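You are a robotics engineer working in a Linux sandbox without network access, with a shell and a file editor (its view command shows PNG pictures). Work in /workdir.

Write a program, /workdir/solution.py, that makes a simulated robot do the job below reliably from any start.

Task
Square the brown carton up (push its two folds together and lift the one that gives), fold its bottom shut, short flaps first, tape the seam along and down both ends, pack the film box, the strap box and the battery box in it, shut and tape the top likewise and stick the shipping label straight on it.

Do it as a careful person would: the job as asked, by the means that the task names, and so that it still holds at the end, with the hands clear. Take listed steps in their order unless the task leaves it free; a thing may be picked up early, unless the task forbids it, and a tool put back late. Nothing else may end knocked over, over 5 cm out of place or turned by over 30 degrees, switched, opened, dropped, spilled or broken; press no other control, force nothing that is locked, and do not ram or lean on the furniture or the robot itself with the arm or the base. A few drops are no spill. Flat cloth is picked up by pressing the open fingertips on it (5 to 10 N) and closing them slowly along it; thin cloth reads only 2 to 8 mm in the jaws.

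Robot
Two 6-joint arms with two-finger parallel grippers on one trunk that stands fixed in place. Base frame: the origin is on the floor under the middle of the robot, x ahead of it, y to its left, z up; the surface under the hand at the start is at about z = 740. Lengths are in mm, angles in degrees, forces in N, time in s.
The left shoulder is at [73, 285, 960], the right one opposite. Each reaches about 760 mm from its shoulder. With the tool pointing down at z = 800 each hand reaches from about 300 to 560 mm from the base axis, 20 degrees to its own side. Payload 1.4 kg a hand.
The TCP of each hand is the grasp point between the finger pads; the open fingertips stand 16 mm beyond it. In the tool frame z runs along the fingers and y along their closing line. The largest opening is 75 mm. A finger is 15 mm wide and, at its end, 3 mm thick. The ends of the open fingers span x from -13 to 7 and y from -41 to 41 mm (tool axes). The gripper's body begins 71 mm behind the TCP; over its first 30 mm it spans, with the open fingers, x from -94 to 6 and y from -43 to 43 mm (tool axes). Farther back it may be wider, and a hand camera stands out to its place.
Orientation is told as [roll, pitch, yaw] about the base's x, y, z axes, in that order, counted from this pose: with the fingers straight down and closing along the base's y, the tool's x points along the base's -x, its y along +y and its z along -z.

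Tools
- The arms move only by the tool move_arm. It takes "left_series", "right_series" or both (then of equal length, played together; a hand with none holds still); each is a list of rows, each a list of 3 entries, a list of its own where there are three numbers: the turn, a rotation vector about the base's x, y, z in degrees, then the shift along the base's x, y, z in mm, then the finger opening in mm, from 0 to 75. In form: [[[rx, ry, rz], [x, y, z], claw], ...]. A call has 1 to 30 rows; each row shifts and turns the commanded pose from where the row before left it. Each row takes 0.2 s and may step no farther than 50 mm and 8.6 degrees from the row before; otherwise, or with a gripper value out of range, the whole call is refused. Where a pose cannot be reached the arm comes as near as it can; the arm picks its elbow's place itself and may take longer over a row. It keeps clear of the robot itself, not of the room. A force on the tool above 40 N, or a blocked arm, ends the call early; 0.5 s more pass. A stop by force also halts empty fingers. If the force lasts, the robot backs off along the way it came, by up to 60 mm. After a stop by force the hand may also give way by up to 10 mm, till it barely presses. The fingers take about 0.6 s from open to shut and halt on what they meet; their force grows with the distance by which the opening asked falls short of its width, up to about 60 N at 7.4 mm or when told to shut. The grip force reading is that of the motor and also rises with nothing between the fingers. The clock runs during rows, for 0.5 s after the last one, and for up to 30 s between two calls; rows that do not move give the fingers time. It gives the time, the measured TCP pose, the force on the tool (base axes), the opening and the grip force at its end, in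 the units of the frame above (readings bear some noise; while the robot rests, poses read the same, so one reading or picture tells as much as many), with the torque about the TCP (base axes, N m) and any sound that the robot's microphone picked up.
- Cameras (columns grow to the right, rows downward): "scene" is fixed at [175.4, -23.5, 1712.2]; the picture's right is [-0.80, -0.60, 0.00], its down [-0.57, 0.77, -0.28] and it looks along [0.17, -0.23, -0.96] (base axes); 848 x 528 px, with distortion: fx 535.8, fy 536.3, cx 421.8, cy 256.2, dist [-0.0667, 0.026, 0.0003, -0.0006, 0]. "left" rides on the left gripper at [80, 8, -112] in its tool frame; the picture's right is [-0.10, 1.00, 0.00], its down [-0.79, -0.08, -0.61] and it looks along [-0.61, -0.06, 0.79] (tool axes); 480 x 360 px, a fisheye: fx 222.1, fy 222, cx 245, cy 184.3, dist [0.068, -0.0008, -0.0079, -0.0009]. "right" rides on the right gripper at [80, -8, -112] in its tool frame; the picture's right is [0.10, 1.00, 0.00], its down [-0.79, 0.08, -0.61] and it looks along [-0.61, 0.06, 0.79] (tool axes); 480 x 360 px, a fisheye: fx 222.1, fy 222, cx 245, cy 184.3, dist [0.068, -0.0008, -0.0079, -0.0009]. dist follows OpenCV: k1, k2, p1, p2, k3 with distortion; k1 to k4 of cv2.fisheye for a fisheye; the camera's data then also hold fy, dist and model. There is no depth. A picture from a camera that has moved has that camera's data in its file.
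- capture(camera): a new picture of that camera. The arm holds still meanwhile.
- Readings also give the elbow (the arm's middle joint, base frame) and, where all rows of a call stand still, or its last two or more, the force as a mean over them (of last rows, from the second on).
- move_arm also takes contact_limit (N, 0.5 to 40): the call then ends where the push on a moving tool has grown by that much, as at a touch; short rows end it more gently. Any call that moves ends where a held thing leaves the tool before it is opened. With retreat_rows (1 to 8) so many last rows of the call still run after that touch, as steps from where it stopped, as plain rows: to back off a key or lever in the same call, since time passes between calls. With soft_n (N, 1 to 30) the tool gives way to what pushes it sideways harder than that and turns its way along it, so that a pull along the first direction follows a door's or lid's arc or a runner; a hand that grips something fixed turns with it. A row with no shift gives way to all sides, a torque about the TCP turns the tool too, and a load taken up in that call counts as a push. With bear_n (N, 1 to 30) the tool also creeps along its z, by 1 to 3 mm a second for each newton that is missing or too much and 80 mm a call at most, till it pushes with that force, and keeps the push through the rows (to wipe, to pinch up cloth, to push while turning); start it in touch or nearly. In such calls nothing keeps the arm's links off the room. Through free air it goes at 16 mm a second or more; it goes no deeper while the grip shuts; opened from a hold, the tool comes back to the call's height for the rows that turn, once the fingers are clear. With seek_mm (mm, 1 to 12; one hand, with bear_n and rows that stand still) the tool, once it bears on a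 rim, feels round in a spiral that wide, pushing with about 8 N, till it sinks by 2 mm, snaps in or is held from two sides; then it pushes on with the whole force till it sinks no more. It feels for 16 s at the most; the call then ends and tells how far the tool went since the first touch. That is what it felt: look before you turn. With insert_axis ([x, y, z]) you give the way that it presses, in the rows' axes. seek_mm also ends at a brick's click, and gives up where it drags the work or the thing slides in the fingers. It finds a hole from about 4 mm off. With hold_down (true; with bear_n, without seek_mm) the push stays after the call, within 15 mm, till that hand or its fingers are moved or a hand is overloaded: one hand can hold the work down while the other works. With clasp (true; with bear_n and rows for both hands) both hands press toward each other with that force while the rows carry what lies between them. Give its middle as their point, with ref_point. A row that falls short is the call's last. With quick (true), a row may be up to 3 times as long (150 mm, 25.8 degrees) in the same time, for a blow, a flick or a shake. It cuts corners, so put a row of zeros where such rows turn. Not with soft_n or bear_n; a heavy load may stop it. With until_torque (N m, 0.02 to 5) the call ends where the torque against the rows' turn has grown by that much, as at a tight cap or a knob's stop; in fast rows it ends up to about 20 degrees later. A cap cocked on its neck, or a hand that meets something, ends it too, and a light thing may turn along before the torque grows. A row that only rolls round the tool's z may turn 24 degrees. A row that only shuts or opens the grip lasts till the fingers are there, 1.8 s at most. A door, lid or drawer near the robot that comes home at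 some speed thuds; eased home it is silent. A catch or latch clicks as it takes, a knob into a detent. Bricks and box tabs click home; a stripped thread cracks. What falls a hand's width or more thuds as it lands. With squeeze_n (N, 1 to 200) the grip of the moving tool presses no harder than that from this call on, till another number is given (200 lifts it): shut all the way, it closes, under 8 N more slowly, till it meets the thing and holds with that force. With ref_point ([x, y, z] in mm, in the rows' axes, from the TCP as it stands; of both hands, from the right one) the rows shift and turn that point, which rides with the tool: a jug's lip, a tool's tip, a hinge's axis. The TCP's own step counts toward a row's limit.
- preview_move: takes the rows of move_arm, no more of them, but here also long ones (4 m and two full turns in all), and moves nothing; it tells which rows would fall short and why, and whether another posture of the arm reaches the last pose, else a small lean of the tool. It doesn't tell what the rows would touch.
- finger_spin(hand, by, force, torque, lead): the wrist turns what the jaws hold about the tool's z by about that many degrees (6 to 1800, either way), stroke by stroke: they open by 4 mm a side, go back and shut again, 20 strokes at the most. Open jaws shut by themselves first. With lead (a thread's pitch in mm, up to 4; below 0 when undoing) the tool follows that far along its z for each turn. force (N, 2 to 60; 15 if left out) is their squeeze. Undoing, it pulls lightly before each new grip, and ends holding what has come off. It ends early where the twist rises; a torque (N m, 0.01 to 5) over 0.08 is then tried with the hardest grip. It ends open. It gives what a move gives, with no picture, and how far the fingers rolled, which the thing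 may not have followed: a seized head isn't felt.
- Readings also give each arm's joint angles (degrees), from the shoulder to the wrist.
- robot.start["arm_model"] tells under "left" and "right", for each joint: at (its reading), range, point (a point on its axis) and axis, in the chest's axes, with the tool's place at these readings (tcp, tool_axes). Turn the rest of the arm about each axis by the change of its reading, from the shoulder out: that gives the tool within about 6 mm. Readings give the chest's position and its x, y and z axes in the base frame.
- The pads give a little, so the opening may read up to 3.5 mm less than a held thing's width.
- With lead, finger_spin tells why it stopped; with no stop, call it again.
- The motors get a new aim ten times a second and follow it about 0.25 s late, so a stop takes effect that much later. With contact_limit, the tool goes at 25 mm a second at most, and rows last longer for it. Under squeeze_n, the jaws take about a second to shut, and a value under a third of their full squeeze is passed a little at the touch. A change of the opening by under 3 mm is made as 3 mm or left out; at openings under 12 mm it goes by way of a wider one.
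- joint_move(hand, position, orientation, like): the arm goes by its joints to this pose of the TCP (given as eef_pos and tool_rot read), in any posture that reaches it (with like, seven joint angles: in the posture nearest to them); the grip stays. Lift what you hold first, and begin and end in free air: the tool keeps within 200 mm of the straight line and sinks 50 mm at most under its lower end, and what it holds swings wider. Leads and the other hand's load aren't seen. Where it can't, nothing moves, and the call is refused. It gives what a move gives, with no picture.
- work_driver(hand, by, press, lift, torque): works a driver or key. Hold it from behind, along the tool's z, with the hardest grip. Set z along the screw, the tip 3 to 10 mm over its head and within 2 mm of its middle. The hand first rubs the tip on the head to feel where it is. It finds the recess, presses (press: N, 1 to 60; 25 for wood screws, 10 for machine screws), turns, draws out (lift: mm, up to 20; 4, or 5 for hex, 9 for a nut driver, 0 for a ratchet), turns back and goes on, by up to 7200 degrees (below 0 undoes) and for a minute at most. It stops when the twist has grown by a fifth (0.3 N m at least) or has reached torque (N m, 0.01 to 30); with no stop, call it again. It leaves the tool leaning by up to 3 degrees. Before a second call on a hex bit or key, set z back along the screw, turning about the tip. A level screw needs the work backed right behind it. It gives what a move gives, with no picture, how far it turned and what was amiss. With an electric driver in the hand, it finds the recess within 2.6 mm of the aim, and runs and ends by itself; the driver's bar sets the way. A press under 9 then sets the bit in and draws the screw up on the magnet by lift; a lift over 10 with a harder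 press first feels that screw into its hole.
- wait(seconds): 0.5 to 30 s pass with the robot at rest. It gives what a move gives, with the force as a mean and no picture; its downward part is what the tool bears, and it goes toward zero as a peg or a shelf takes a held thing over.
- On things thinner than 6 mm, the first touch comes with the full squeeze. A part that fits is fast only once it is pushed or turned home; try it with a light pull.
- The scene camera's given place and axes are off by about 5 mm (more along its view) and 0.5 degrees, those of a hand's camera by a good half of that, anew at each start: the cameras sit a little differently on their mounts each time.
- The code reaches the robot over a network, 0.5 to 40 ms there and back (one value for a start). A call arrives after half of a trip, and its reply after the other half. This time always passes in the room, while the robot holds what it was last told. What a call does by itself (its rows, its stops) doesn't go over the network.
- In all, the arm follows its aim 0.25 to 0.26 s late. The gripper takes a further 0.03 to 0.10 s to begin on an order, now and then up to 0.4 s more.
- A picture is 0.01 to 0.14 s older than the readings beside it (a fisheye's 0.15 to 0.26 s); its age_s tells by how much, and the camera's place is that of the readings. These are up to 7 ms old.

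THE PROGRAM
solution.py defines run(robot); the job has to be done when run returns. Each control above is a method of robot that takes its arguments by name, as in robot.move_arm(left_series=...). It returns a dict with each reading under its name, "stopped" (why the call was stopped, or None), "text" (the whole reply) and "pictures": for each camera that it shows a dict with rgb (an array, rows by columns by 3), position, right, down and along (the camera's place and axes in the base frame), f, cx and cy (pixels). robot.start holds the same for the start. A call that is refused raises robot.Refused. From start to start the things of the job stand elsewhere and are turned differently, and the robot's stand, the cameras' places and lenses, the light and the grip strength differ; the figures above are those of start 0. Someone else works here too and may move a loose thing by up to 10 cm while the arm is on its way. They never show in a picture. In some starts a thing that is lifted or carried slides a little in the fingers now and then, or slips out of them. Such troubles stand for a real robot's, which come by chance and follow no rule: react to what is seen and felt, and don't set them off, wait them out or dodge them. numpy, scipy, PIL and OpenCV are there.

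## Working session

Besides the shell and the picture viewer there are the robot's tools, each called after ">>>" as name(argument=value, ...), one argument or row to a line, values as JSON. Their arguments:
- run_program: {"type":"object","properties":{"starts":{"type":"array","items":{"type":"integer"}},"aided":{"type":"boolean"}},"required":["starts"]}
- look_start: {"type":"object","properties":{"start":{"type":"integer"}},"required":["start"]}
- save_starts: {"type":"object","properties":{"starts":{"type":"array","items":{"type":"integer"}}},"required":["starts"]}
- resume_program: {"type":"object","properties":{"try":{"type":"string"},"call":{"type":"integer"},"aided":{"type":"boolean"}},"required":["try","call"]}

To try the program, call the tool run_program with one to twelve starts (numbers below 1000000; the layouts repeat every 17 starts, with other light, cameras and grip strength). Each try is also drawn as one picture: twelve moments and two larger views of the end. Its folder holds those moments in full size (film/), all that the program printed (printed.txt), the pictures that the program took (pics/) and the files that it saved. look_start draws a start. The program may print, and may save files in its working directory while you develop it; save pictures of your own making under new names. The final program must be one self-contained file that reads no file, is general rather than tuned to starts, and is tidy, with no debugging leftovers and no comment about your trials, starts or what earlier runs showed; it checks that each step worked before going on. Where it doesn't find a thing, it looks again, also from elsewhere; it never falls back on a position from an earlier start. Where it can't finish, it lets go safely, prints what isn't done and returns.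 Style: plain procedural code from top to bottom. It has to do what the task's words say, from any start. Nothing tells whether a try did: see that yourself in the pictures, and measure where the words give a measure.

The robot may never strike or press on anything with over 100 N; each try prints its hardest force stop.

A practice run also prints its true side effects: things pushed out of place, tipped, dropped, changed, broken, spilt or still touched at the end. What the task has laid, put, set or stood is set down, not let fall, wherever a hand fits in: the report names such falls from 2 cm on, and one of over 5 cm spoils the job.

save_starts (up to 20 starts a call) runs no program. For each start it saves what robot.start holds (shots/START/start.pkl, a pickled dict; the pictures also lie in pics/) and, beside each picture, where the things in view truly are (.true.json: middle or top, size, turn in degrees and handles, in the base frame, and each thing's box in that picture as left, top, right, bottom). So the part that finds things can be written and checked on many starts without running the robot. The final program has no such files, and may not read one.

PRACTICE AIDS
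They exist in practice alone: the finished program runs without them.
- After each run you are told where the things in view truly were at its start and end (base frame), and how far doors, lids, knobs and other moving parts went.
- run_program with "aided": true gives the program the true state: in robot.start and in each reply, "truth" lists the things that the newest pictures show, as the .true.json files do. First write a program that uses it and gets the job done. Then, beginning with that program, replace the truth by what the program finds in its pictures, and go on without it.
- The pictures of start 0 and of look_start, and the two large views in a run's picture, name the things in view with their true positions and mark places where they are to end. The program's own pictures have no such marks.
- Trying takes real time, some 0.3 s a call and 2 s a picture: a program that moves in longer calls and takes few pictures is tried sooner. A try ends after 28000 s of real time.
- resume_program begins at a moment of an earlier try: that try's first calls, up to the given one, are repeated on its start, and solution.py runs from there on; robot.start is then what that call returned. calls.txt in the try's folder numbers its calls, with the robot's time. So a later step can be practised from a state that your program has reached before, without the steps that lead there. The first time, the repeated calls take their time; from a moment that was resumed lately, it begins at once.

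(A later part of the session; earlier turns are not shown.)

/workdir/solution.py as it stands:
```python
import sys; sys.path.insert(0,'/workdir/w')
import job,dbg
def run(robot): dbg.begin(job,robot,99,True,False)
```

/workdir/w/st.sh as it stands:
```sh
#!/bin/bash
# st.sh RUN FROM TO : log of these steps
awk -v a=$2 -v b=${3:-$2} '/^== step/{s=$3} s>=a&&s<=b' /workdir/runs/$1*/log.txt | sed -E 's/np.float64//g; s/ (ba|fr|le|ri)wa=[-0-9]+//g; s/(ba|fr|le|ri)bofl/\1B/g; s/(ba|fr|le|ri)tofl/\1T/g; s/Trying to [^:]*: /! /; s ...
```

>>> run_program(
  starts=[247,250,251,252,253,254,255,256,257,258,259,260],
  aided=true,
)

```text
start 247: the program ran to its end; ended at 1636 s after 782 calls; force stops 1, the hardest at 40 N; side effects: none; picture: runs/118_start247/film.png
truly, at the start (base frame, mm): brown carton middle [290.0, -83.0, 742.0], turned -90.0 degrees; film box middle [482.0, 106.0, 759.0], turned 173.0 degrees; brown carton inside top [245.0, -83.0, 818.0], turned -90.0 degrees; strap box middle [348.0, 175.0, 760.0], turned 11.0 degrees; battery box middle [359.0, 276.0, 755.0], turned -166.0 degrees; shipping label middle [459.0, 227.0, 815.0], turned -96.0 degrees; brown carton left wall middle [290.0, -48.0, 748.0], turned to 2.0 degrees (shut 90.0, open 0.0); brown carton left bottom flap middle [205.0, -48.0, 748.0], turned to 0.0 degrees (shut 90.0, open 0.0); brown carton front bottom flap middle [201.0, -83.0, 742.0], turned to 0.0 degrees (shut 90.0, open 0.0); brown carton left top flap middle [375.0, -48.0, 748.0], turned to 0.0 degrees (shut 90.0, open 0.0); brown carton front top flap middle [379.0, -83.0, 742.0], turned to 0.0 degrees (shut 90.0, open 0.0); brown carton back wall middle [290.0, -233.0, 751.0],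 turned to 178.0 degrees (shut 90.0, open 0.0); brown carton back bottom flap middle [202.0, -233.0, 751.0], turned to 0.0 degrees (shut 90.0, open 0.0); label feeder middle [485.0, 224.0, 777.0], turned -96.0 degrees; brown carton back top flap middle [379.0, -233.0, 751.0], turned to 0.0 degrees (shut 90.0, open 0.0)
truly, at the end (base frame, mm): brown carton middle [503.0, -184.0, 792.0], turned -89.0 degrees; shipping label middle [459.0, -183.0, 845.0], turned -178.0 degrees
truly, parts that move: brown carton left wall turns from 90 (shut) to 0 (open) degrees: 2 at the start, 2 to 135 on the way, 88.9 at the end; brown carton left bottom flap turns from 90 (shut) to 0 (open) degrees: 0 at the start, 0 to 155.3 on the way, 89.7 at the end; brown carton front bottom flap turns from 90 (shut) to 0 (open) degrees: 0 at the start, 0 to 90.3 on the way, 90 at the end; brown carton left top flap turns from 90 (shut) to 0 (open) degrees: 0 at the start, 0 to 134.3 on the way, 89.8 at the end; brown carton front top flap turns from 90 (shut) to 0 (open) degrees: 0 at the start, 0 to 90.3 on the way, 90.1 at the end; brown carton back wall turns from 90 (shut) to 0 (open) degrees: 178 at the start, 45 to 178 on the way, 91.1 at the end; brown carton back bottom flap turns from 90 (shut) to 0 (open) degrees: 0 at the start, -10.8 to 90.1 on the way, 90 at the end; brown carton back top flap turns from 90 (shut) to 0 (open) degrees: 0 at the start, -2.7 to 90.3 on the way, 89.9 at the end

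start 250: the program ran to its end; ended at 1491 s after 715 calls; force stops 0; side effects: none; picture: runs/118_start250/film.png
truly, at the start (base frame, mm): brown carton middle [387.0, -297.0, 742.0], turned -107.0 degrees; film box middle [430.0, -77.0, 759.0], turned -96.0 degrees; brown carton inside top [345.0, -283.0, 818.0], turned -107.0 degrees; strap box middle [286.0, -63.0, 760.0], turned 106.0 degrees; battery box middle [329.0, 142.0, 755.0], turned -158.0 degrees; shipping label middle [528.0, 49.0, 815.0], turned -89.0 degrees; brown carton back bottom flap middle [258.0, -413.0, 751.0], turned to 0.0 degrees (shut 90.0, open 0.0); brown carton back wall middle [343.0, -440.0, 751.0], turned to 178.0 degrees (shut 90.0, open 0.0); brown carton front bottom flap middle [302.0, -270.0, 742.0], turned to 0.0 degrees (shut 90.0, open 0.0); brown carton left bottom flap middle [317.0, -238.0, 748.0], turned to 0.0 degrees (shut 90.0, open 0.0); brown carton left wall middle [398.0, -263.0, 748.0], turned to 2.0 degrees (shut 90.0, open 0.0); brown carton back top flap middle [427.0, -466.0, 751.0], turned to 0.0 degrees (shut 90.0, open 0.0); brown carton front top flap middle [472.0, -323.0, 742.0], turned to 0.0 degrees (shut 90.0, open 0.0); brown carton left top flap middle [479.0, -288.0, 748.0], turned to 0.0 degrees (shut 90.0, open 0.0); red tape gun middle [414.0, -666.0, 769.0], turned 10.0 degrees; carton leaflet middle [713.0, -293.0, 873.0], turned -85.0 degrees
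truly, at the end (base frame, mm): brown carton middle [502.0, -188.0, 792.0], turned -89.0 degrees; shipping label middle [456.0, -194.0, 845.0], turned -179.0 degrees
truly, parts that move: brown carton back bottom flap turns from 90 (shut) to 0 (open) degrees: 0 at the start, -11 to 90.2 on the way, 90 at the end; brown carton back wall turns from 90 (shut) to 0 (open) degrees: 178 at the start, 45 to 178 on the way, 91 at the end; brown carton front bottom flap turns from 90 (shut) to 0 (open) degrees: 0 at the start, 0 to 90.4 on the way, 90 at the end; brown carton left bottom flap turns from 90 (shut) to 0 (open) degrees: 0 at the start, 0 to 158 on the way, 89.7 at the end; brown carton left wall turns from 90 (shut) to 0 (open) degrees: 2 at the start, 2 to 135 on the way, 89 at the end; brown carton back top flap turns from 90 (shut) to 0 (open) degrees: 0 at the start, -4.3 to 90 on the way, 89.7 at the end; brown carton front top flap turns from 90 (shut) to 0 (open) degrees: 0 at the start, -0.1 to 90.3 on the way, 90.2 at the end; brown carton left top flap turns from 90 (shut) to 0 (open) degrees: 0 at the start, 0 to 132.4 on the way, 89.9 at the end

start 251: the program ran to its end; ended at 517 s after 251 calls; force stops 0; side effects: order is still touched; picture: runs/118_start251/film.png
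truly, at the start (base frame, mm): brown carton middle [575.0, -266.0, 742.0], turned -114.0 degrees; film box middle [681.0, -52.0, 759.0], turned -22.0 degrees; brown carton inside top [534.0, -248.0, 818.0], turned -114.0 degrees; strap box middle [413.0, -71.0, 760.0], turned -21.0 degrees; battery box middle [387.0, 47.0, 755.0], turned 114.0 degrees; shipping label middle [513.0, 119.0, 815.0], turned -69.0 degrees; brown carton back bottom flap middle [434.0, -368.0, 751.0], turned to 0.0 degrees (shut 90.0, open 0.0); brown carton right bottom flap middle [423.0, -402.0, 744.0], turned to -0.0 degrees (shut 90.0, open 0.0); brown carton front bottom flap middle [494.0, -231.0, 742.0], turned to 0.0 degrees (shut 90.0, open 0.0); brown carton left bottom flap middle [511.0, -200.0, 748.0], turned to 0.0 degrees (shut 90.0, open 0.0); brown carton back wall middle [515.0, -403.0, 751.0], turned to 178.0 degrees (shut 90.0, open 0.0); brown carton left wall middle [589.0, -234.0, 748.0], turned to 2.0 degrees (shut 90.0, open 0.0); brown carton back top flap middle [596.0, -439.0, 751.0], turned to 0.0 degrees (shut 90.0, open 0.0); brown carton front top flap middle [656.0, -302.0, 742.0], turned to 0.0 degrees (shut 90.0, open 0.0); brown carton left top flap middle [667.0, -268.0, 748.0], turned to 0.0 degrees (shut 90.0, open 0.0); label feeder middle [537.0, 128.0, 777.0], turned -69.0 degrees
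truly, at the end (base frame, mm): brown carton middle [181.0, -250.0, 818.0], turned -90.0 degrees; film box middle [681.0, -52.0, 759.0], turned -22.0 degrees; brown carton inside top [230.0, -250.0, 892.0], turned -90.0 degrees; strap box middle [393.0, -53.0, 760.0], turned -23.0 degrees; battery box middle [387.0, 47.0, 755.0], turned 114.0 degrees; shipping label middle [513.0, 119.0, 815.0], turned -69.0 degrees; brown carton left bottom flap middle [212.0, -147.0, 928.0], turned to 1.2 degrees (shut 90.0, open 0.0); brown carton front bottom flap middle [141.0, -250.0, 897.0], turned to -0.5 degrees (shut 90.0, open 0.0); brown carton back bottom flap middle [276.0, -266.0, 964.0], turned to 4.1 degrees (shut 90.0, open 0.0); brown carton right bottom flap middle [211.0, -369.0, 928.0], turned to 1.2 degrees (shut 90.0, open 0.0); brown carton left wall middle [250.0, -146.0, 852.0], turned to 84.0 degrees (shut 90.0, open 0.0); brown carton back wall middle [318.0, -266.0, 886.0], turned to 96.0 degrees (shut 90.0, open 0.0); brown carton right wall middle [249.0, -370.0, 852.0], turned to 84.0 degrees (shut 90.0, open 0.0); brown carton back top flap middle [354.0, -266.0, 805.0], turned to 6.0 degrees (shut 90.0, open 0.0); brown carton left top flap middle [287.0, -147.0, 776.0], turned to 0.8 degrees (shut 90.0, open 0.0); brown carton right top flap middle [287.0, -370.0, 776.0], turned to -0.4 degrees (shut 90.0, open 0.0)
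truly, parts that move: brown carton back bottom flap turns from 90 (shut) to 0 (open) degrees: 0 at the start, -10 to 19.9 on the way, 4.1 at the end; brown carton right bottom flap turns from 90 (shut) to 0 (open) degrees: -0 at the start, -0 to 2.5 on the way, 1.2 at the end; brown carton front bottom flap turns from 90 (shut) to 0 (open) degrees: 0 at the start, -0.7 to 1.3 on the way, -0.5 at the end; brown carton left bottom flap turns from 90 (shut) to 0 (open) degrees: 0 at the start, 0 to 2.7 on the way, 1.2 at the end; brown carton back wall turns from 90 (shut) to 0 (open) degrees: 178 at the start, 45 to 178 on the way, 96 at the end; brown carton left wall turns from 90 (shut) to 0 (open) degrees: 2 at the start, 2 to 135 on the way, 84 at the end; brown carton back top flap turns from 90 (shut) to 0 (open) degrees: 0 at the start, 0 to 9.7 on the way, 6 at the end; brown carton front top flap turns from 90 (shut) to 0 (open) degrees: 0 at the start, -17.1 to 4.9 on the way, -5.9 at the end

start 252: the program ran to its end; ended at 1605 s after 783 calls; force stops 0; side effects: none; picture: runs/118_start252/film.png
truly, at the start (base frame, mm): brown carton middle [274.0, -119.0, 742.0], turned -89.0 degrees; film box middle [427.0, 43.0, 759.0], turned -26.0 degrees; brown carton inside top [229.0, -120.0, 818.0], turned -89.0 degrees; strap box middle [277.0, 97.0, 760.0], turned -101.0 degrees; battery box middle [266.0, 263.0, 755.0], turned 172.0 degrees; shipping label middle [428.0, 264.0, 815.0], turned -116.0 degrees; brown carton left wall middle [273.0, -84.0, 748.0], turned to 2.0 degrees (shut 90.0, open 0.0); brown carton left top flap middle [358.0, -82.0, 748.0], turned to 0.0 degrees (shut 90.0, open 0.0); brown carton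 front top flap middle [363.0, -117.0, 742.0], turned to 0.0 degrees (shut 90.0, open 0.0); brown carton left bottom flap middle [188.0, -86.0, 748.0], turned to 0.0 degrees (shut 90.0, open 0.0); brown carton front bottom flap middle [185.0, -121.0, 742.0], turned to 0.0 degrees (shut 90.0, open 0.0); brown carton back wall middle [278.0, -269.0, 751.0], turned to 178.0 degrees (shut 90.0, open 0.0); brown carton back top flap middle [367.0, -267.0, 751.0], turned to 0.0 degrees (shut 90.0, open 0.0); label feeder middle [451.0, 252.0, 777.0], turned -116.0 degrees; brown carton back bottom flap middle [189.0, -271.0, 751.0], turned to 0.0 degrees (shut 90.0, open 0.0); carton leaflet middle [663.0, -126.0, 873.0], turned -102.0 degrees
truly, at the end (base frame, mm): brown carton middle [457.0, -177.0, 792.0], turned -88.0 degrees; shipping label middle [412.0, -181.0, 845.0], turned -177.0 degrees
truly, parts that move: brown carton left wall turns from 90 (shut) to 0 (open) degrees: 2 at the start, 2 to 135 on the way, 88.9 at the end; brown carton left top flap turns from 90 (shut) to 0 (open) degrees: 0 at the start, 0 to 132.5 on the way, 89.9 at the end; brown carton front top flap turns from 90 (shut) to 0 (open) degrees: 0 at the start, 0 to 90.3 on the way, 90.2 at the end; brown carton left bottom flap turns from 90 (shut) to 0 (open) degrees: 0 at the start, 0 to 155.8 on the way, 89.7 at the end; brown carton front bottom flap turns from 90 (shut) to 0 (open) degrees: 0 at the start, 0 to 90.4 on the way, 90 at the end; brown carton back wall turns from 90 (shut) to 0 (open) degrees: 178 at the start, 45 to 178 on the way, 91.1 at the end; brown carton back top flap turns from 90 (shut) to 0 (open) degrees: 0 at the start, -4.1 to 90.3 on the way, 90.1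 at the end; brown carton back bottom flap turns from 90 (shut) to 0 (open) degrees: 0 at the start, -10.7 to 90.2 on the way, 90 at the end

start 253: the program crashed; ended at 205 s after 96 calls; force stops 0; side effects: none; picture: runs/118_start253/film.png
truly, at the start (base frame, mm): brown carton middle [510.0, -98.0, 742.0], turned -99.0 degrees; film box middle [684.0, 60.0, 759.0], turned 25.0 degrees; brown carton inside top [466.0, -91.0, 818.0], turned -99.0 degrees; strap box middle [438.0, 132.0, 760.0], turned -30.0 degrees; battery box middle [488.0, 291.0, 755.0], turned -56.0 degrees; shipping label middle [651.0, 192.0, 815.0], turned -80.0 degrees; brown carton front bottom flap middle [422.0, -84.0, 742.0], turned to 0.0 degrees (shut 90.0, open 0.0); brown carton left bottom flap middle [432.0, -50.0, 748.0], turned to 0.0 degrees (shut 90.0, open 0.0); brown carton back bottom flap middle [398.0, -232.0, 751.0], turned to 0.0 degrees (shut 90.0, open 0.0); brown carton right bottom flap middle [397.0, -268.0, 744.0], turned to -0.0 degrees (shut 90.0, open 0.0); brown carton left wall middle [516.0, -64.0, 748.0], turned to 2.0 degrees (shut 90.0, open 0.0); brown carton back wall middle [486.0, -246.0, 751.0], turned to 178.0 degrees (shut 90.0, open 0.0); brown carton left top flap middle [599.0, -77.0, 748.0], turned to 0.0 degrees (shut 90.0, open 0.0); brown carton front top flap middle [598.0, -112.0, 742.0], turned to 0.0 degrees (shut 90.0, open 0.0); brown carton back top flap middle [574.0, -260.0, 751.0], turned to 0.0 degrees (shut 90.0, open 0.0)
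truly, at the end (base frame, mm): film box middle [684.0, 60.0, 759.0], turned 25.0 degrees; brown carton inside top [391.0, -139.0, 818.0], turned -91.0 degrees; strap box middle [438.0, 132.0, 760.0], turned -30.0 degrees; battery box middle [488.0, 291.0, 755.0], turned -56.0 degrees; shipping label middle [651.0, 192.0, 815.0], turned -80.0 degrees
truly, parts that move: brown carton front bottom flap turns from 90 (shut) to 0 (open) degrees: 0 at the start, 0 to 1.4 on the way, 1.2 at the end; brown carton left bottom flap turns from 90 (shut) to 0 (open) degrees: 0 at the start, 0 to 0 on the way, -0 at the end; brown carton back bottom flap turns from 90 (shut) to 0 (open) degrees: 0 at the start, 0 to 0 on the way, 0 at the end; brown carton right bottom flap turns from 90 (shut) to 0 (open) degrees: -0 at the start, -0 to -0 on the way, 0 at the end; brown carton left wall turns from 90 (shut) to 0 (open) degrees: 2 at the start, 2 to 135 on the way, 92.6 at the end; brown carton back wall turns from 90 (shut) to 0 (open) degrees: 178 at the start, 45 to 178 on the way, 87.4 at the end; brown carton left top flap turns from 90 (shut) to 0 (open) degrees: 0 at the start, 0 to 0 on the way, -0 at the end; brown carton front top flap turns from 90 (shut) to 0 (open) degrees: 0 at the start, 0 to 0.4 on the way, 0.4 at the end
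Traceback (most recent call last):
  File "solution.py", line 3, in run
    def run(robot): dbg.begin(job,robot,99,True,False)
                    ~~~~~~~~~^^^^^^^^^^^^^^^^^^^^^^^^^
  File "/workdir/w/dbg.py", line 26, in begin
    try: job.run(Counted(robot))
         ~~~~~~~^^^^^^^^^^^^^^^^
  File "/workdir/w/job.py", line 1263, in run
    step(*arguments)
    ~~~~^^^^^^^^^^^^
  File "/workdir/w/job.py", line 374, in stand_up
    S.work = goal = work_place()
                    ~~~~~~~~~~^^
  File "/workdir/w/job.py", line 951, in work_place
    return max((vec(x, y, 0) for x in distances for y in range(-180, -330, -10)), key=merit)
ValueError: max() iterable argument is empty

start 254: the program ran to its end; ended at 1462 s after 687 calls; force stops 0; side effects: none; picture: runs/118_start254/film.png
truly, at the start (base frame, mm): film box middle [590.0, 92.0, 759.0], turned 1.0 degrees; brown carton inside top [348.0, -61.0, 818.0], turned -90.0 degrees; strap box middle [390.0, 107.0, 760.0], turned -8.0 degrees; battery box middle [395.0, 232.0, 755.0], turned 62.0 degrees; shipping label middle [540.0, 213.0, 815.0], turned -56.0 degrees; brown carton front bottom flap middle [303.0, -62.0, 742.0], turned to 0.0 degrees (shut 90.0, open 0.0); brown carton left bottom flap middle [307.0, -26.0, 748.0], turned to 0.0 degrees (shut 90.0, open 0.0); brown carton left wall middle [392.0, -26.0, 748.0], turned to 2.0 degrees (shut 90.0, open 0.0); brown carton back bottom flap middle [304.0, -211.0, 751.0], turned to 0.0 degrees (shut 90.0, open 0.0); brown carton back wall middle [393.0, -211.0, 751.0], turned to 178.0 degrees (shut 90.0, open 0.0); brown carton left top flap middle [477.0, -26.0, 748.0], turned to 0.0 degrees (shut 90.0, open 0.0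); brown carton front top flap middle [481.0, -61.0, 742.0], turned to 0.0 degrees (shut 90.0, open 0.0); brown carton back top flap middle [482.0, -211.0, 751.0], turned to 0.0 degrees (shut 90.0, open 0.0); label feeder middle [562.0, 227.0, 777.0], turned -56.0 degrees
truly, at the end (base frame, mm): brown carton middle [495.0, -170.0, 792.0], turned -84.0 degrees; shipping label middle [451.0, -172.0, 845.0], turned -174.0 degrees
truly, parts that move: brown carton front bottom flap turns from 90 (shut) to 0 (open) degrees: 0 at the start, -1.5 to 90.3 on the way, 90 at the end; brown carton left bottom flap turns from 90 (shut) to 0 (open) degrees: 0 at the start, 0 to 155.3 on the way, 89.7 at the end; brown carton left wall turns from 90 (shut) to 0 (open) degrees: 2 at the start, 2 to 135 on the way, 89 at the end; brown carton back bottom flap turns from 90 (shut) to 0 (open) degrees: 0 at the start, -15.5 to 90.2 on the way, 90 at the end; brown carton back wall turns from 90 (shut) to 0 (open) degrees: 178 at the start, 45 to 178 on the way, 91 at the end; brown carton left top flap turns from 90 (shut) to 0 (open) degrees: 0 at the start, 0 to 132.4 on the way, 89.9 at the end; brown carton front top flap turns from 90 (shut) to 0 (open) degrees: 0 at the start, 0 to 90.3 on the way, 90.2 at the end; brown carton back top flap turns from 90 (shut) to 0 (open) degrees: 0 at the start, -3 to 90.3 on the way, 90 at the end

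start 255: the program ran to its end; ended at 1406 s after 671 calls; force stops 0; side effects: none; picture: runs/118_start255/film.png
truly, at the start (base frame, mm): brown carton middle [317.0, -256.0, 742.0], turned -66.0 degrees; film box middle [485.0, -88.0, 759.0], turned 177.0 degrees; brown carton inside top [276.0, -274.0, 818.0], turned -66.0 degrees; strap box middle [314.0, -70.0, 760.0], turned 33.0 degrees; battery box middle [304.0, 76.0, 755.0], turned 45.0 degrees; shipping label middle [493.0, 83.0, 815.0], turned -116.0 degrees; brown carton left wall middle [302.0, -224.0, 748.0], turned to 2.0 degrees (shut 90.0, open 0.0); brown carton left bottom flap middle [225.0, -259.0, 748.0], turned to 0.0 degrees (shut 90.0, open 0.0); brown carton front bottom flap middle [236.0, -293.0, 742.0], turned to 0.0 degrees (shut 90.0, open 0.0); brown carton left top flap middle [380.0, -189.0, 748.0], turned to 0.0 degrees (shut 90.0, open 0.0); brown carton front top flap middle [398.0, -219.0, 742.0], turned to 0.0 degrees (shut 90.0, open 0.0); brown carton back wall middle [379.0, -392.0, 751.0], turned to 178.0 degrees (shut 90.0, open 0.0); label feeder middle [516.0, 72.0, 777.0], turned -116.0 degrees; brown carton back bottom flap middle [298.0, -429.0, 751.0], turned to 0.0 degrees (shut 90.0, open 0.0); brown carton back top flap middle [460.0, -355.0, 751.0], turned to 0.0 degrees (shut 90.0, open 0.0)
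truly, at the end (base frame, mm): brown carton middle [475.0, -219.0, 792.0], turned -88.0 degrees; shipping label middle [429.0, -224.0, 845.0], turned 180.0 degrees
truly, parts that move: brown carton left wall turns from 90 (shut) to 0 (open) degrees: 2 at the start, 2 to 135 on the way, 88.9 at the end; brown carton left bottom flap turns from 90 (shut) to 0 (open) degrees: 0 at the start, 0 to 159.9 on the way, 89.7 at the end; brown carton front bottom flap turns from 90 (shut) to 0 (open) degrees: 0 at the start, -0.3 to 90.4 on the way, 90 at the end; brown carton left top flap turns from 90 (shut) to 0 (open) degrees: 0 at the start, 0 to 134.4 on the way, 89.9 at the end; brown carton front top flap turns from 90 (shut) to 0 (open) degrees: 0 at the start, -0.2 to 90.3 on the way, 90.2 at the end; brown carton back wall turns from 90 (shut) to 0 (open) degrees: 178 at the start, 45 to 178 on the way, 91.1 at the end; brown carton back bottom flap turns from 90 (shut) to 0 (open) degrees: 0 at the start, -13.7 to 90 on the way, 90 at the end; brown carton back top flap turns from 90 (shut) to 0 (open) degrees: 0 at the start, -4.3 to 90.2 on the way, 89.9 at the end

start 256: the program ran to its end; ended at 1716 s after 809 calls; force stops 0; side effects: none; picture: runs/118_start256/film.png
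truly, at the start (base frame, mm): brown carton middle [489.0, -273.0, 742.0], turned -110.0 degrees; film box middle [607.0, -103.0, 759.0], turned -176.0 degrees; brown carton inside top [447.0, -258.0, 818.0], turned -110.0 degrees; strap box middle [463.0, -73.0, 760.0], turned 5.0 degrees; battery box middle [518.0, 119.0, 755.0], turned 5.0 degrees; shipping label middle [705.0, 29.0, 815.0], turned -98.0 degrees; brown carton back bottom flap middle [355.0, -384.0, 751.0], turned to 0.0 degrees (shut 90.0, open 0.0); brown carton front bottom flap middle [406.0, -243.0, 742.0], turned to 0.0 degrees (shut 90.0, open 0.0); brown carton left bottom flap middle [421.0, -211.0, 748.0], turned to 0.0 degrees (shut 90.0, open 0.0); brown carton right bottom flap middle [347.0, -418.0, 744.0], turned to -0.0 degrees (shut 90.0, open 0.0); brown carton back wall middle [439.0, -414.0, 751.0], turned to 178.0 degrees (shut 90.0, open 0.0); brown carton left wall middle [501.0, -240.0, 748.0], turned to 2.0 degrees (shut 90.0, open 0.0); brown carton back top flap middle [522.0, -444.0, 751.0], turned to 0.0 degrees (shut 90.0, open 0.0); brown carton front top flap middle [573.0, -303.0, 742.0], turned to 0.0 degrees (shut 90.0, open 0.0); brown carton left top flap middle [581.0, -269.0, 748.0], turned to 0.0 degrees (shut 90.0, open 0.0)
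truly, at the end (base frame, mm): brown carton middle [493.0, -186.0, 792.0], turned -91.0 degrees; shipping label middle [445.0, -187.0, 845.0], turned 179.0 degrees
truly, parts that move: brown carton back bottom flap turns from 90 (shut) to 0 (open) degrees: 0 at the start, -20.8 to 90 on the way, 90 at the end; brown carton front bottom flap turns from 90 (shut) to 0 (open) degrees: 0 at the start, 0 to 90.4 on the way, 89.9 at the end; brown carton left bottom flap turns from 90 (shut) to 0 (open) degrees: 0 at the start, 0 to 157.7 on the way, 89.7 at the end; brown carton right bottom flap turns from 90 (shut) to 0 (open) degrees: -0 at the start, -0 to 158 on the way, 89.7 at the end; brown carton back wall turns from 90 (shut) to 0 (open) degrees: 178 at the start, 45 to 178 on the way, 91 at the end; brown carton left wall turns from 90 (shut) to 0 (open) degrees: 2 at the start, 2 to 135 on the way, 89 at the end; brown carton back top flap turns from 90 (shut) to 0 (open) degrees: 0 at the start, -5.6 to 90 on the way, 89.7 at the end; brown carton front top flap turns from 90 (shut) to 0 (open) degrees: 0 at the start, -0.9 to 90.3 on the way, 90.2 at the end

start 257: the program ran to its end; ended at 1503 s after 713 calls; force stops 0; side effects: none; picture: runs/118_start257/film.png
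truly, at the start (base frame, mm): brown carton middle [450.0, -255.0, 742.0], turned -90.0 degrees; film box middle [575.0, -94.0, 759.0], turned 159.0 degrees; brown carton inside top [405.0, -255.0, 818.0], turned -90.0 degrees; strap box middle [371.0, -16.0, 760.0], turned -1.0 degrees; battery box middle [455.0, 103.0, 755.0], turned -18.0 degrees; shipping label middle [555.0, 50.0, 815.0], turned -90.0 degrees; brown carton left bottom flap middle [365.0, -220.0, 748.0], turned to 0.0 degrees (shut 90.0, open 0.0); brown carton front bottom flap middle [361.0, -255.0, 742.0], turned to 0.0 degrees (shut 90.0, open 0.0); brown carton left wall middle [450.0, -220.0, 748.0], turned to 2.0 degrees (shut 90.0, open 0.0); brown carton back bottom flap middle [361.0, -405.0, 751.0], turned to 0.0 degrees (shut 90.0, open 0.0); brown carton back wall middle [450.0, -405.0, 751.0], turned to 178.0 degrees (shut 90.0, open 0.0); brown carton left top flap middle [535.0, -220.0, 748.0], turned to 0.0 degrees (shut 90.0, open 0.0); brown carton front top flap middle [539.0, -255.0, 742.0], turned to 0.0 degrees (shut 90.0, open 0.0); brown carton back top flap middle [539.0, -405.0, 751.0], turned to 0.0 degrees (shut 90.0, open 0.0); label feeder middle [581.0, 50.0, 777.0], turned -90.0 degrees
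truly, at the end (base frame, mm): brown carton middle [505.0, -182.0, 792.0], turned -89.0 degrees; shipping label middle [464.0, -188.0, 845.0], turned -178.0 degrees
truly, parts that move: brown carton left bottom flap turns from 90 (shut) to 0 (open) degrees: 0 at the start, 0 to 155.8 on the way, 89.7 at the end; brown carton front bottom flap turns from 90 (shut) to 0 (open) degrees: 0 at the start, 0 to 90.3 on the way, 90.1 at the end; brown carton left wall turns from 90 (shut) to 0 (open) degrees: 2 at the start, 2 to 135 on the way, 89 at the end; brown carton back bottom flap turns from 90 (shut) to 0 (open) degrees: 0 at the start, -12.2 to 90.2 on the way, 90 at the end; brown carton back wall turns from 90 (shut) to 0 (open) degrees: 178 at the start, 45 to 178 on the way, 91 at the end; brown carton left top flap turns from 90 (shut) to 0 (open) degrees: 0 at the start, 0 to 134.3 on the way, 89.8 at the end; brown carton front top flap turns from 90 (shut) to 0 (open) degrees: 0 at the start, 0 to 90.3 on the way, 90.1 at the end; brown carton back top flap turns from 90 (shut) to 0 (open) degrees: 0 at the start, -4.7 to 90.3 on the way, 90 at the end

start 258: the program ran to its end; ended at 1428 s after 687 calls; force stops 0; side effects: none; picture: runs/118_start258/film.png
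truly, at the start (base frame, mm): brown carton middle [458.0, -169.0, 742.0], turned -97.0 degrees; film box middle [540.0, 37.0, 759.0], turned -99.0 degrees; brown carton inside top [413.0, -163.0, 818.0], turned -97.0 degrees; strap box middle [375.0, 62.0, 760.0], turned 147.0 degrees; battery box middle [533.0, 206.0, 755.0], turned 91.0 degrees; shipping label middle [653.0, 169.0, 815.0], turned -125.0 degrees; brown carton front bottom flap middle [369.0, -157.0, 742.0], turned to 0.0 degrees (shut 90.0, open 0.0); brown carton back bottom flap middle [350.0, -306.0, 751.0], turned to 0.0 degrees (shut 90.0, open 0.0); brown carton left bottom flap middle [378.0, -123.0, 748.0], turned to 0.0 degrees (shut 90.0, open 0.0); brown carton back wall middle [439.0, -317.0, 751.0], turned to 178.0 degrees (shut 90.0, open 0.0); brown carton left wall middle [462.0, -134.0, 748.0], turned to 2.0 degrees (shut 90.0, open 0.0); brown carton right bottom flap middle [350.0, -341.0, 744.0], turned to -0.0 degrees (shut 90.0, open 0.0); brown carton front top flap middle [546.0, -180.0, 742.0], turned to 0.0 degrees (shut 90.0, open 0.0); brown carton back top flap middle [527.0, -328.0, 751.0], turned to 0.0 degrees (shut 90.0, open 0.0); brown carton left top flap middle [546.0, -144.0, 748.0], turned to 0.0 degrees (shut 90.0, open 0.0); carton leaflet middle [760.0, -244.0, 873.0], turned -94.0 degrees
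truly, at the end (base frame, mm): brown carton middle [492.0, -181.0, 792.0], turned -89.0 degrees; shipping label middle [445.0, -176.0, 845.0], turned -178.0 degrees
truly, parts that move: brown carton front bottom flap turns from 90 (shut) to 0 (open) degrees: 0 at the start, 0 to 90.4 on the way, 90.1 at the end; brown carton back bottom flap turns from 90 (shut) to 0 (open) degrees: 0 at the start, -19 to 90.1 on the way, 90 at the end; brown carton left bottom flap turns from 90 (shut) to 0 (open) degrees: 0 at the start, 0 to 154.3 on the way, 89.7 at the end; brown carton back wall turns from 90 (shut) to 0 (open) degrees: 178 at the start, 45 to 178 on the way, 91.1 at the end; brown carton left wall turns from 90 (shut) to 0 (open) degrees: 2 at the start, 2 to 135 on the way, 88.9 at the end; brown carton right bottom flap turns from 90 (shut) to 0 (open) degrees: -0 at the start, -0.9 to 156.8 on the way, 89.8 at the end; brown carton front top flap turns from 90 (shut) to 0 (open) degrees: 0 at the start, -0.1 to 90.3 on the way, 90.2 at the end; brown carton back top flap turns from 90 (shut) to 0 (open) degrees: 0 at the start, -4.2 to 90 on the way, 89.8 at the end

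start 259: the program ran to its end; ended at 1531 s after 730 calls; force stops 0; side effects: none; picture: runs/118_start259/film.png
truly, at the start (base frame, mm): brown carton middle [429.0, -92.0, 742.0], turned -87.0 degrees; film box middle [505.0, 111.0, 759.0], turned 12.0 degrees; brown carton inside top [385.0, -95.0, 818.0], turned -87.0 degrees; strap box middle [359.0, 144.0, 760.0], turned 35.0 degrees; battery box middle [299.0, 252.0, 755.0], turned -76.0 degrees; shipping label middle [504.0, 303.0, 815.0], turned -73.0 degrees; brown carton front bottom flap middle [340.0, -97.0, 742.0], turned to 0.0 degrees (shut 90.0, open 0.0); brown carton left bottom flap middle [343.0, -62.0, 748.0], turned to 0.0 degrees (shut 90.0, open 0.0); brown carton back bottom flap middle [349.0, -247.0, 751.0], turned to 0.0 degrees (shut 90.0, open 0.0); brown carton left wall middle [427.0, -57.0, 748.0], turned to 2.0 degrees (shut 90.0, open 0.0); brown carton back wall middle [437.0, -242.0, 751.0], turned to 178.0 degrees (shut 90.0, open 0.0); label feeder middle [528.0, 310.0, 777.0], turned -73.0 degrees; brown carton left top flap middle [512.0, -53.0, 748.0], turned to 0.0 degrees (shut 90.0, open 0.0); brown carton front top flap middle [518.0, -87.0, 742.0], turned to 0.0 degrees (shut 90.0, open 0.0); brown carton back top flap middle [526.0, -237.0, 751.0], turned to 0.0 degrees (shut 90.0, open 0.0); red tape gun middle [414.0, -466.0, 769.0], turned 10.0 degrees
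truly, at the end (base frame, mm): brown carton middle [507.0, -178.0, 792.0], turned -91.0 degrees; shipping label middle [461.0, -192.0, 845.0], turned 180.0 degrees
truly, parts that move: brown carton front bottom flap turns from 90 (shut) to 0 (open) degrees: 0 at the start, -1.5 to 90.3 on the way, 89.9 at the end; brown carton left bottom flap turns from 90 (shut) to 0 (open) degrees: 0 at the start, 0 to 153.8 on the way, 89.7 at the end; brown carton back bottom flap turns from 90 (shut) to 0 (open) degrees: 0 at the start, -19.2 to 89.7 on the way, 89.7 at the end; brown carton left wall turns from 90 (shut) to 0 (open) degrees: 2 at the start, 2 to 135 on the way, 89 at the end; brown carton back wall turns from 90 (shut) to 0 (open) degrees: 178 at the start, 45 to 178 on the way, 91 at the end; brown carton left top flap turns from 90 (shut) to 0 (open) degrees: 0 at the start, 0 to 132.3 on the way, 89.8 at the end; brown carton front top flap turns from 90 (shut) to 0 (open) degrees: 0 at the start, -0.7 to 90.3 on the way, 90.2 at the end; brown carton back top flap turns from 90 (shut) to 0 (open) degrees: 0 at the start, -4.2 to 90.1 on the way, 89.7 at the end

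start 260: the program ran to its end; ended at 1531 s after 735 calls; force stops 0; side effects: none; picture: runs/118_start260/film.png
truly, at the start (base frame, mm): brown carton middle [360.0, -220.0, 742.0], turned -78.0 degrees; film box middle [563.0, -100.0, 759.0], turned -13.0 degrees; brown carton inside top [316.0, -230.0, 818.0], turned -78.0 degrees; strap box middle [355.0, -21.0, 760.0], turned -143.0 degrees; battery box middle [267.0, 148.0, 755.0], turned -52.0 degrees; shipping label middle [496.0, 157.0, 815.0], turned -104.0 degrees; brown carton front bottom flap middle [273.0, -239.0, 742.0], turned to 0.0 degrees (shut 90.0, open 0.0); brown carton left bottom flap middle [270.0, -204.0, 748.0], turned to 0.0 degrees (shut 90.0, open 0.0); brown carton left wall middle [353.0, -186.0, 748.0], turned to 2.0 degrees (shut 90.0, open 0.0); brown carton back bottom flap middle [305.0, -385.0, 751.0], turned to 0.0 degrees (shut 90.0, open 0.0); brown carton back wall middle [392.0, -367.0, 751.0], turned to 178.0 degrees (shut 90.0, open 0.0); brown carton left top flap middle [436.0, -168.0, 748.0], turned to 0.0 degrees (shut 90.0, open 0.0); brown carton front top flap middle [447.0, -202.0, 742.0], turned to 0.0 degrees (shut 90.0, open 0.0); brown carton back top flap middle [478.0, -348.0, 751.0], turned to 0.0 degrees (shut 90.0, open 0.0); label feeder middle [521.0, 151.0, 777.0], turned -104.0 degrees; red tape gun middle [414.0, -616.0, 769.0], turned 10.0 degrees
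truly, at the end (base frame, mm): brown carton middle [503.0, -175.0, 792.0], turned -91.0 degrees; shipping label middle [457.0, -178.0, 845.0], turned 179.0 degrees
truly, parts that move: brown carton front bottom flap turns from 90 (shut) to 0 (open) degrees: 0 at the start, 0 to 90.4 on the way, 90 at the end; brown carton left bottom flap turns from 90 (shut) to 0 (open) degrees: 0 at the start, 0 to 157.4 on the way, 89.7 at the end; brown carton left wall turns from 90 (shut) to 0 (open) degrees: 2 at the start, 2 to 135 on the way, 88.9 at the end; brown carton back bottom flap turns from 90 (shut) to 0 (open) degrees: 0 at the start, -12.3 to 90 on the way, 90 at the end; brown carton back wall turns from 90 (shut) to 0 (open) degrees: 178 at the start, 45 to 178 on the way, 91.1 at the end; brown carton left top flap turns from 90 (shut) to 0 (open) degrees: 0 at the start, 0 to 134.4 on the way, 89.8 at the end; brown carton front top flap turns from 90 (shut) to 0 (open) degrees: 0 at the start, -0.3 to 90.3 on the way, 90.1 at the end; brown carton back top flap turns from 90 (shut) to 0 (open) degrees: 0 at the start, -2.9 to 90 on the way, 89.8 at the end
```

```bash
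cd /workdir/w; cp sol_v9.py ../solution.py; python3 sum.py 118; grep calibration ../runs/118_start253/log.txt; for r in ../runs/1[01]*_start*; do k=${r##*start}; [ $((k%17)) = 15 ] && grep -h calibration $r/log.txt 2>/dev/null; done; N=45 W=150 ./st.sh 118_start251 0 3
```

```text
247(L9): [12@380] !strap box not in fingers [24@720] L row 1 (left hand): force on the DONE
250(L12): [14@419] R-slip DONE
251(L13): [4@127] !they do not go down far enoughx3 L-bodyx4 L-reach L-bodyx4 FAILED
252(L14): [10@240] !tape gun slid in fingersx2 [13@420] R-reach DONE
253(L15):
254(L16): DONE
255(L0): [12@346] R-reach DONE
256(L1): [10@261] !tape does not stick on seam DONE
257(L2): [15@442] L-blocked DONE
258(L3): DONE
259(L4): DONE
260(L5): DONE
calibration [ 523.4  -98.6   -9.1  364.   805.5 -775.   418.2] 0.30682570919556085
calibration [ 513.1  -95.7   -9.2  353.3 1050.7 -775.6  419.9] 0.16934255423594569
calibration [ 513.1  -95.1   -9.2  353.3 1050.6 -774.7  420.9] 0.18671961639001974
calibration [ 511.5  -95.7   -9.2  351.9 1049.4 -775.9  420. ] 0.1699015465194066
calibration [ 516.5  -96.8   -9.3  356.4 1055.7 -774.5  420. ] 0.1803246630652753
calibration [ 514.6  -97.5   -9.2  355.  1051.4 -776.6  417.1] 0.17480091197642733
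calibration [ 523.4  -98.6   -9.1  364.   805.5 -775.   418.2] 0.30682570919556085
== step 0 call 0 t 0.0
  scene [572 -262 -23] q0.97 0  [575 -266 742] -114.0 0
  scene [572 -262 -23] q0.97 0  [575 -266 742] -114.0 0
  scene [572 -263 -23] q0.97 0 
calibration [ 569.3 -263.6  -23.4  295.6  992.5 -923.1  270.9] 0.29502280214898513
== step 1 call 52 t 82.6
  see label scene [507 119 21] q0.85  true [513 119 815] -69.0
  see tape gun scene [508 -660 11] q0.79  
  see film box scene [676 -51 -23] q0.82  true [681 -52 759] -22.0
  see strap box scene [408 -71 -20] q0.94  true [413 -71 760] -21.0
  see battery box scene [382 48 -66] q0.85  true [387 47 755] 114.0
== step 2 call 54 t 84.1
  scene [568 -264 -23] q0.96 0 
squaring place [ 445. -280.    0.]
 r tip[441 -351 752] err[-3 4 5][0 0 0] F[7 3 12] w75.0
  scene [469 -284 -12] q0.93 0 
 r tip[438 -350 752] err[-5 5 5][0 1 0] F[7 0 11] w74.8
  scene [457 -282 -9] q0.92 0 
 r tip[439 -347 751] err[-6 6 5][1 1 -1] F[-2 -2 15] w75.0
  scene [455 -280 -9] q0.91 0 
lean 26
 l tip[461 -160 746] err[3 -1 5][0 -1 1] F[-9 9 3] w0.0
 r tip[400 -552 745] err[1 2 2][0 -1 1] F[0 -1 3] w0.0
 l tip[456 -167 743] err[-1 -5 4][-1 0 0] F[-5 13 6] w0.0
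 r tip[398 -518 742] err[-4 13 -1][3 1 0] F[0 -14 3] w0.0
 l tip[455 -170 744] err[-2 -5 6][-1 0 0] F[-1 24 11] w0.0
 r tip[398 -507 766] err[-6 16 -5][3 1 1] F[-3 -27 0] w0.0
 l tip[458 -163 743] err[1 -3 3][-1 0 0] F[11 -6 3] w0.0
 r tip[408 -459 862] err[-4 9 -5][2 1 0] F[5 -9 3] w0.0
 r tip[443 -262 845] err[4 8 17][3 -2 0] F[-1 -4 13] w50.0
    135  frB=1
  scene [466 -273 -9] q0.96 95  [470 -272 742] -99.0 0
== step 3 call 108 t 233.1
  scene [466 -273 -9] q0.96 lying  [470 -272 742] -99.0 0
  see film box scene [676 -51 -22] q0.78  true [681 -52 759] -22.0
  see strap box scene [389 -53 -22] q0.94  true [393 -53 760] -23.0
  see battery box scene [382 48 -66] q0.86  true [387 47 755] 114.0
work place [ 430. -250.    0.]
 r tip[391 -249 938] err[5 -1 13][-1 -3 -1] F[1 -1 -4] w6.0
 r tip[497 -242 979] err[3 2 22][1 -3 -1] F[-8 0 6] w2.8
    stand  baB=20 baT=10 frB=1 [353 -246 889] -91.0 100
  scene [401 -246 0] q0.80 standing  [331 -247 866] -90.0 90
```

View /workdir/runs/118_start251/film.png

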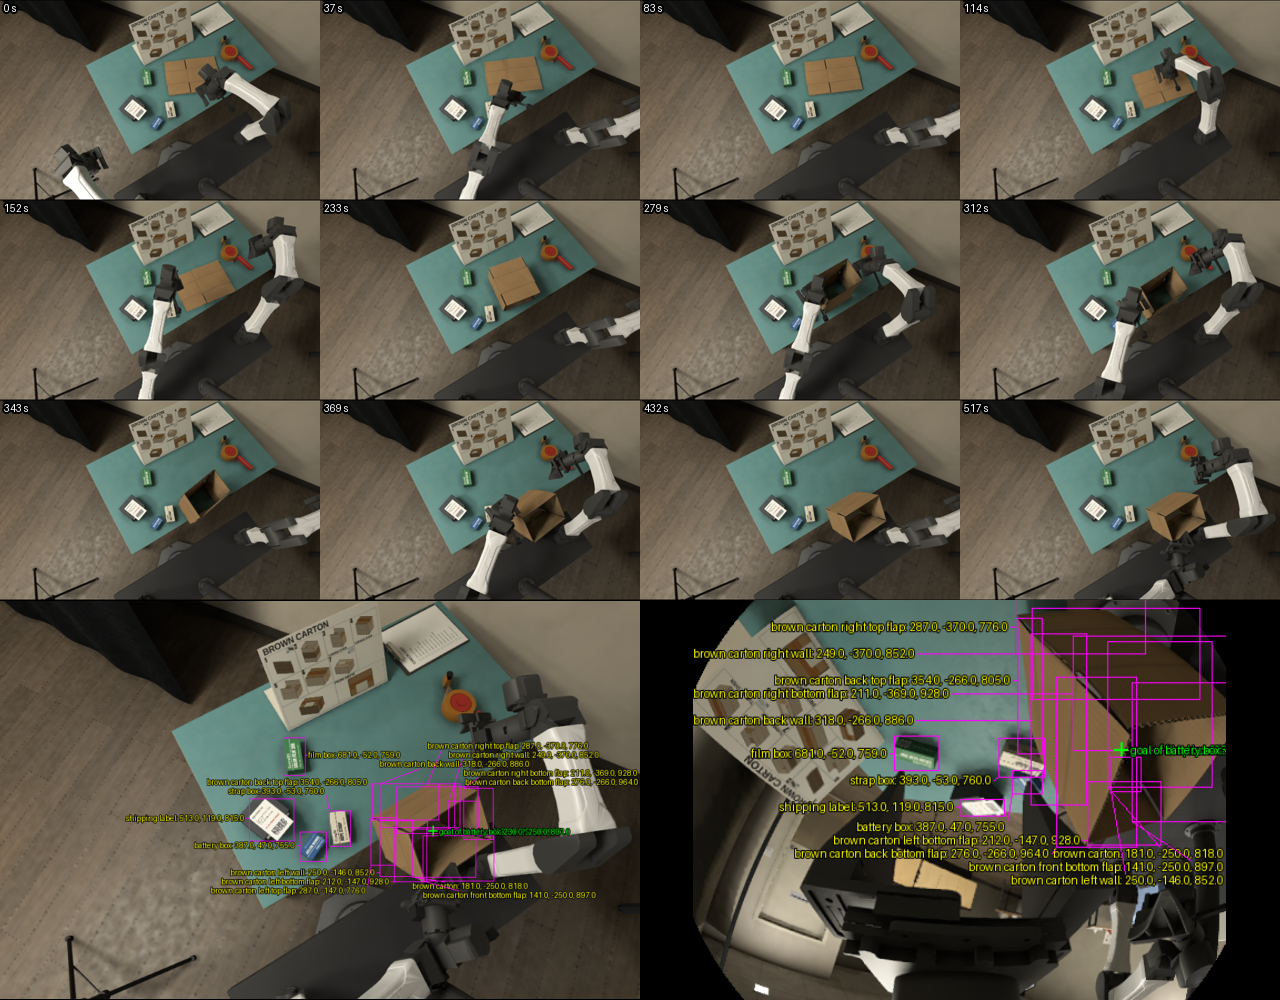

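```bash
cd /workdir/w; N=24 W=170 ./st.sh 118_start251 4 4; ls ../runs/118_start251/s*.png | head -20 | xargs -n1 basename | tr '\n' ' '; python3 - <<'E'
import cv2,glob,numpy as np
f=sorted(glob.glob('/workdir/runs/118_start251/s[0-9]*.png'))
f=[x for x in f if int(x.split('/')[-1][1:3])>=4][:8]
ims=[cv2.resize(cv2.imread(x),(300,300)) for x in f]
for i,x in zip(ims,f): cv2.putText(i,x.split('/')[-1],(3,15),0,0.5,(0,255,255))
cv2.imwrite('a.png',np.vstack([np.hstack(ims[:4]),np.hstack(ims[4:])]))
E
```

```text
== step 4 call 127 t 263.9
  scene [401 -247 0] q0.80 standing  [331 -247 866] -90.0 90
 l tip[427 -96 922] err[33 43 53][2 -5 5] F[5 10 17] w74.0
 r tip[423 -410 885] err[30 -55 16][-9 -7 -5] F[1 -14 9] w73.5
    arc  baB=3 frB=1 frT=-15 leB=3 riB=2 [367 -245 864] -89.0 90
 l tip[403 -101 882] err[11 44 7][7 0 3] F[0 12 5] w21.0
 r tip[397 -383 880] err[6 -34 5][-7 -2 -4] F[4 -12 2] w21.5
    short  baB=4 frB=1 frT=-2 leB=2 riB=2 [349 -241 866] -89.0 90
   bent 144 left 145
    rest  baB=4 baT=5 leB=1 riB=2 [308 -242 866] -87.0 90
! they do not go down far enough.
  scene [375 -245 3] q0.69 standing  riB=2 [308 -242 866] -87.0 90
 l tip[383 -93 922] err[20 43 52][2 -3 4] F[2 14 16] w73.8
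 r tip[409 -408 888] err[36 -54 19][-9 -9 -5] F[2 -16 10] w73.5
    arc  baB=4 frT=-17 leB=3 riB=2 [338 -246 863] -83.0 90
 l tip[364 -101 880] err[3 43 5][7 1 2] F[2 7 8] w20.5
 r tip[383 -384 882] err[13 -37 7][-7 -4 -4] F[5 -14 4] w19.8
    short  baB=4 frT=-5 leB=3 riB=2 [322 -244 866] -82.0 90
   bent 146 right 146
    rest  baB=4 baT=6 leB=1 riB=1 [282 -248 862] -81.0 88
! they do not go down far enough.
  scene [341 -246 9] q0.60 standing  riB=1 [282 -248 862] -81.0 88
 l tip[321 -96 919] err[1 43 49][4 0 0] F[1 13 20] w73.2
 r tip[384 -411 886] err[35 -56 16][-10 -9 -5] F[1 -15 11] w73.8
s01_135.png s02_see.png s03_see.png s04_stand.png s05_see.png s06_see.png s07_arc.png s08_short.png s09_rest.png s10_see.png s11_arc.png s12_short.png s13_rest.png s14_see.png s15_arc.png s16_short.png s17_rest.png s18_see.png s19_see.png s20_see.png 
```

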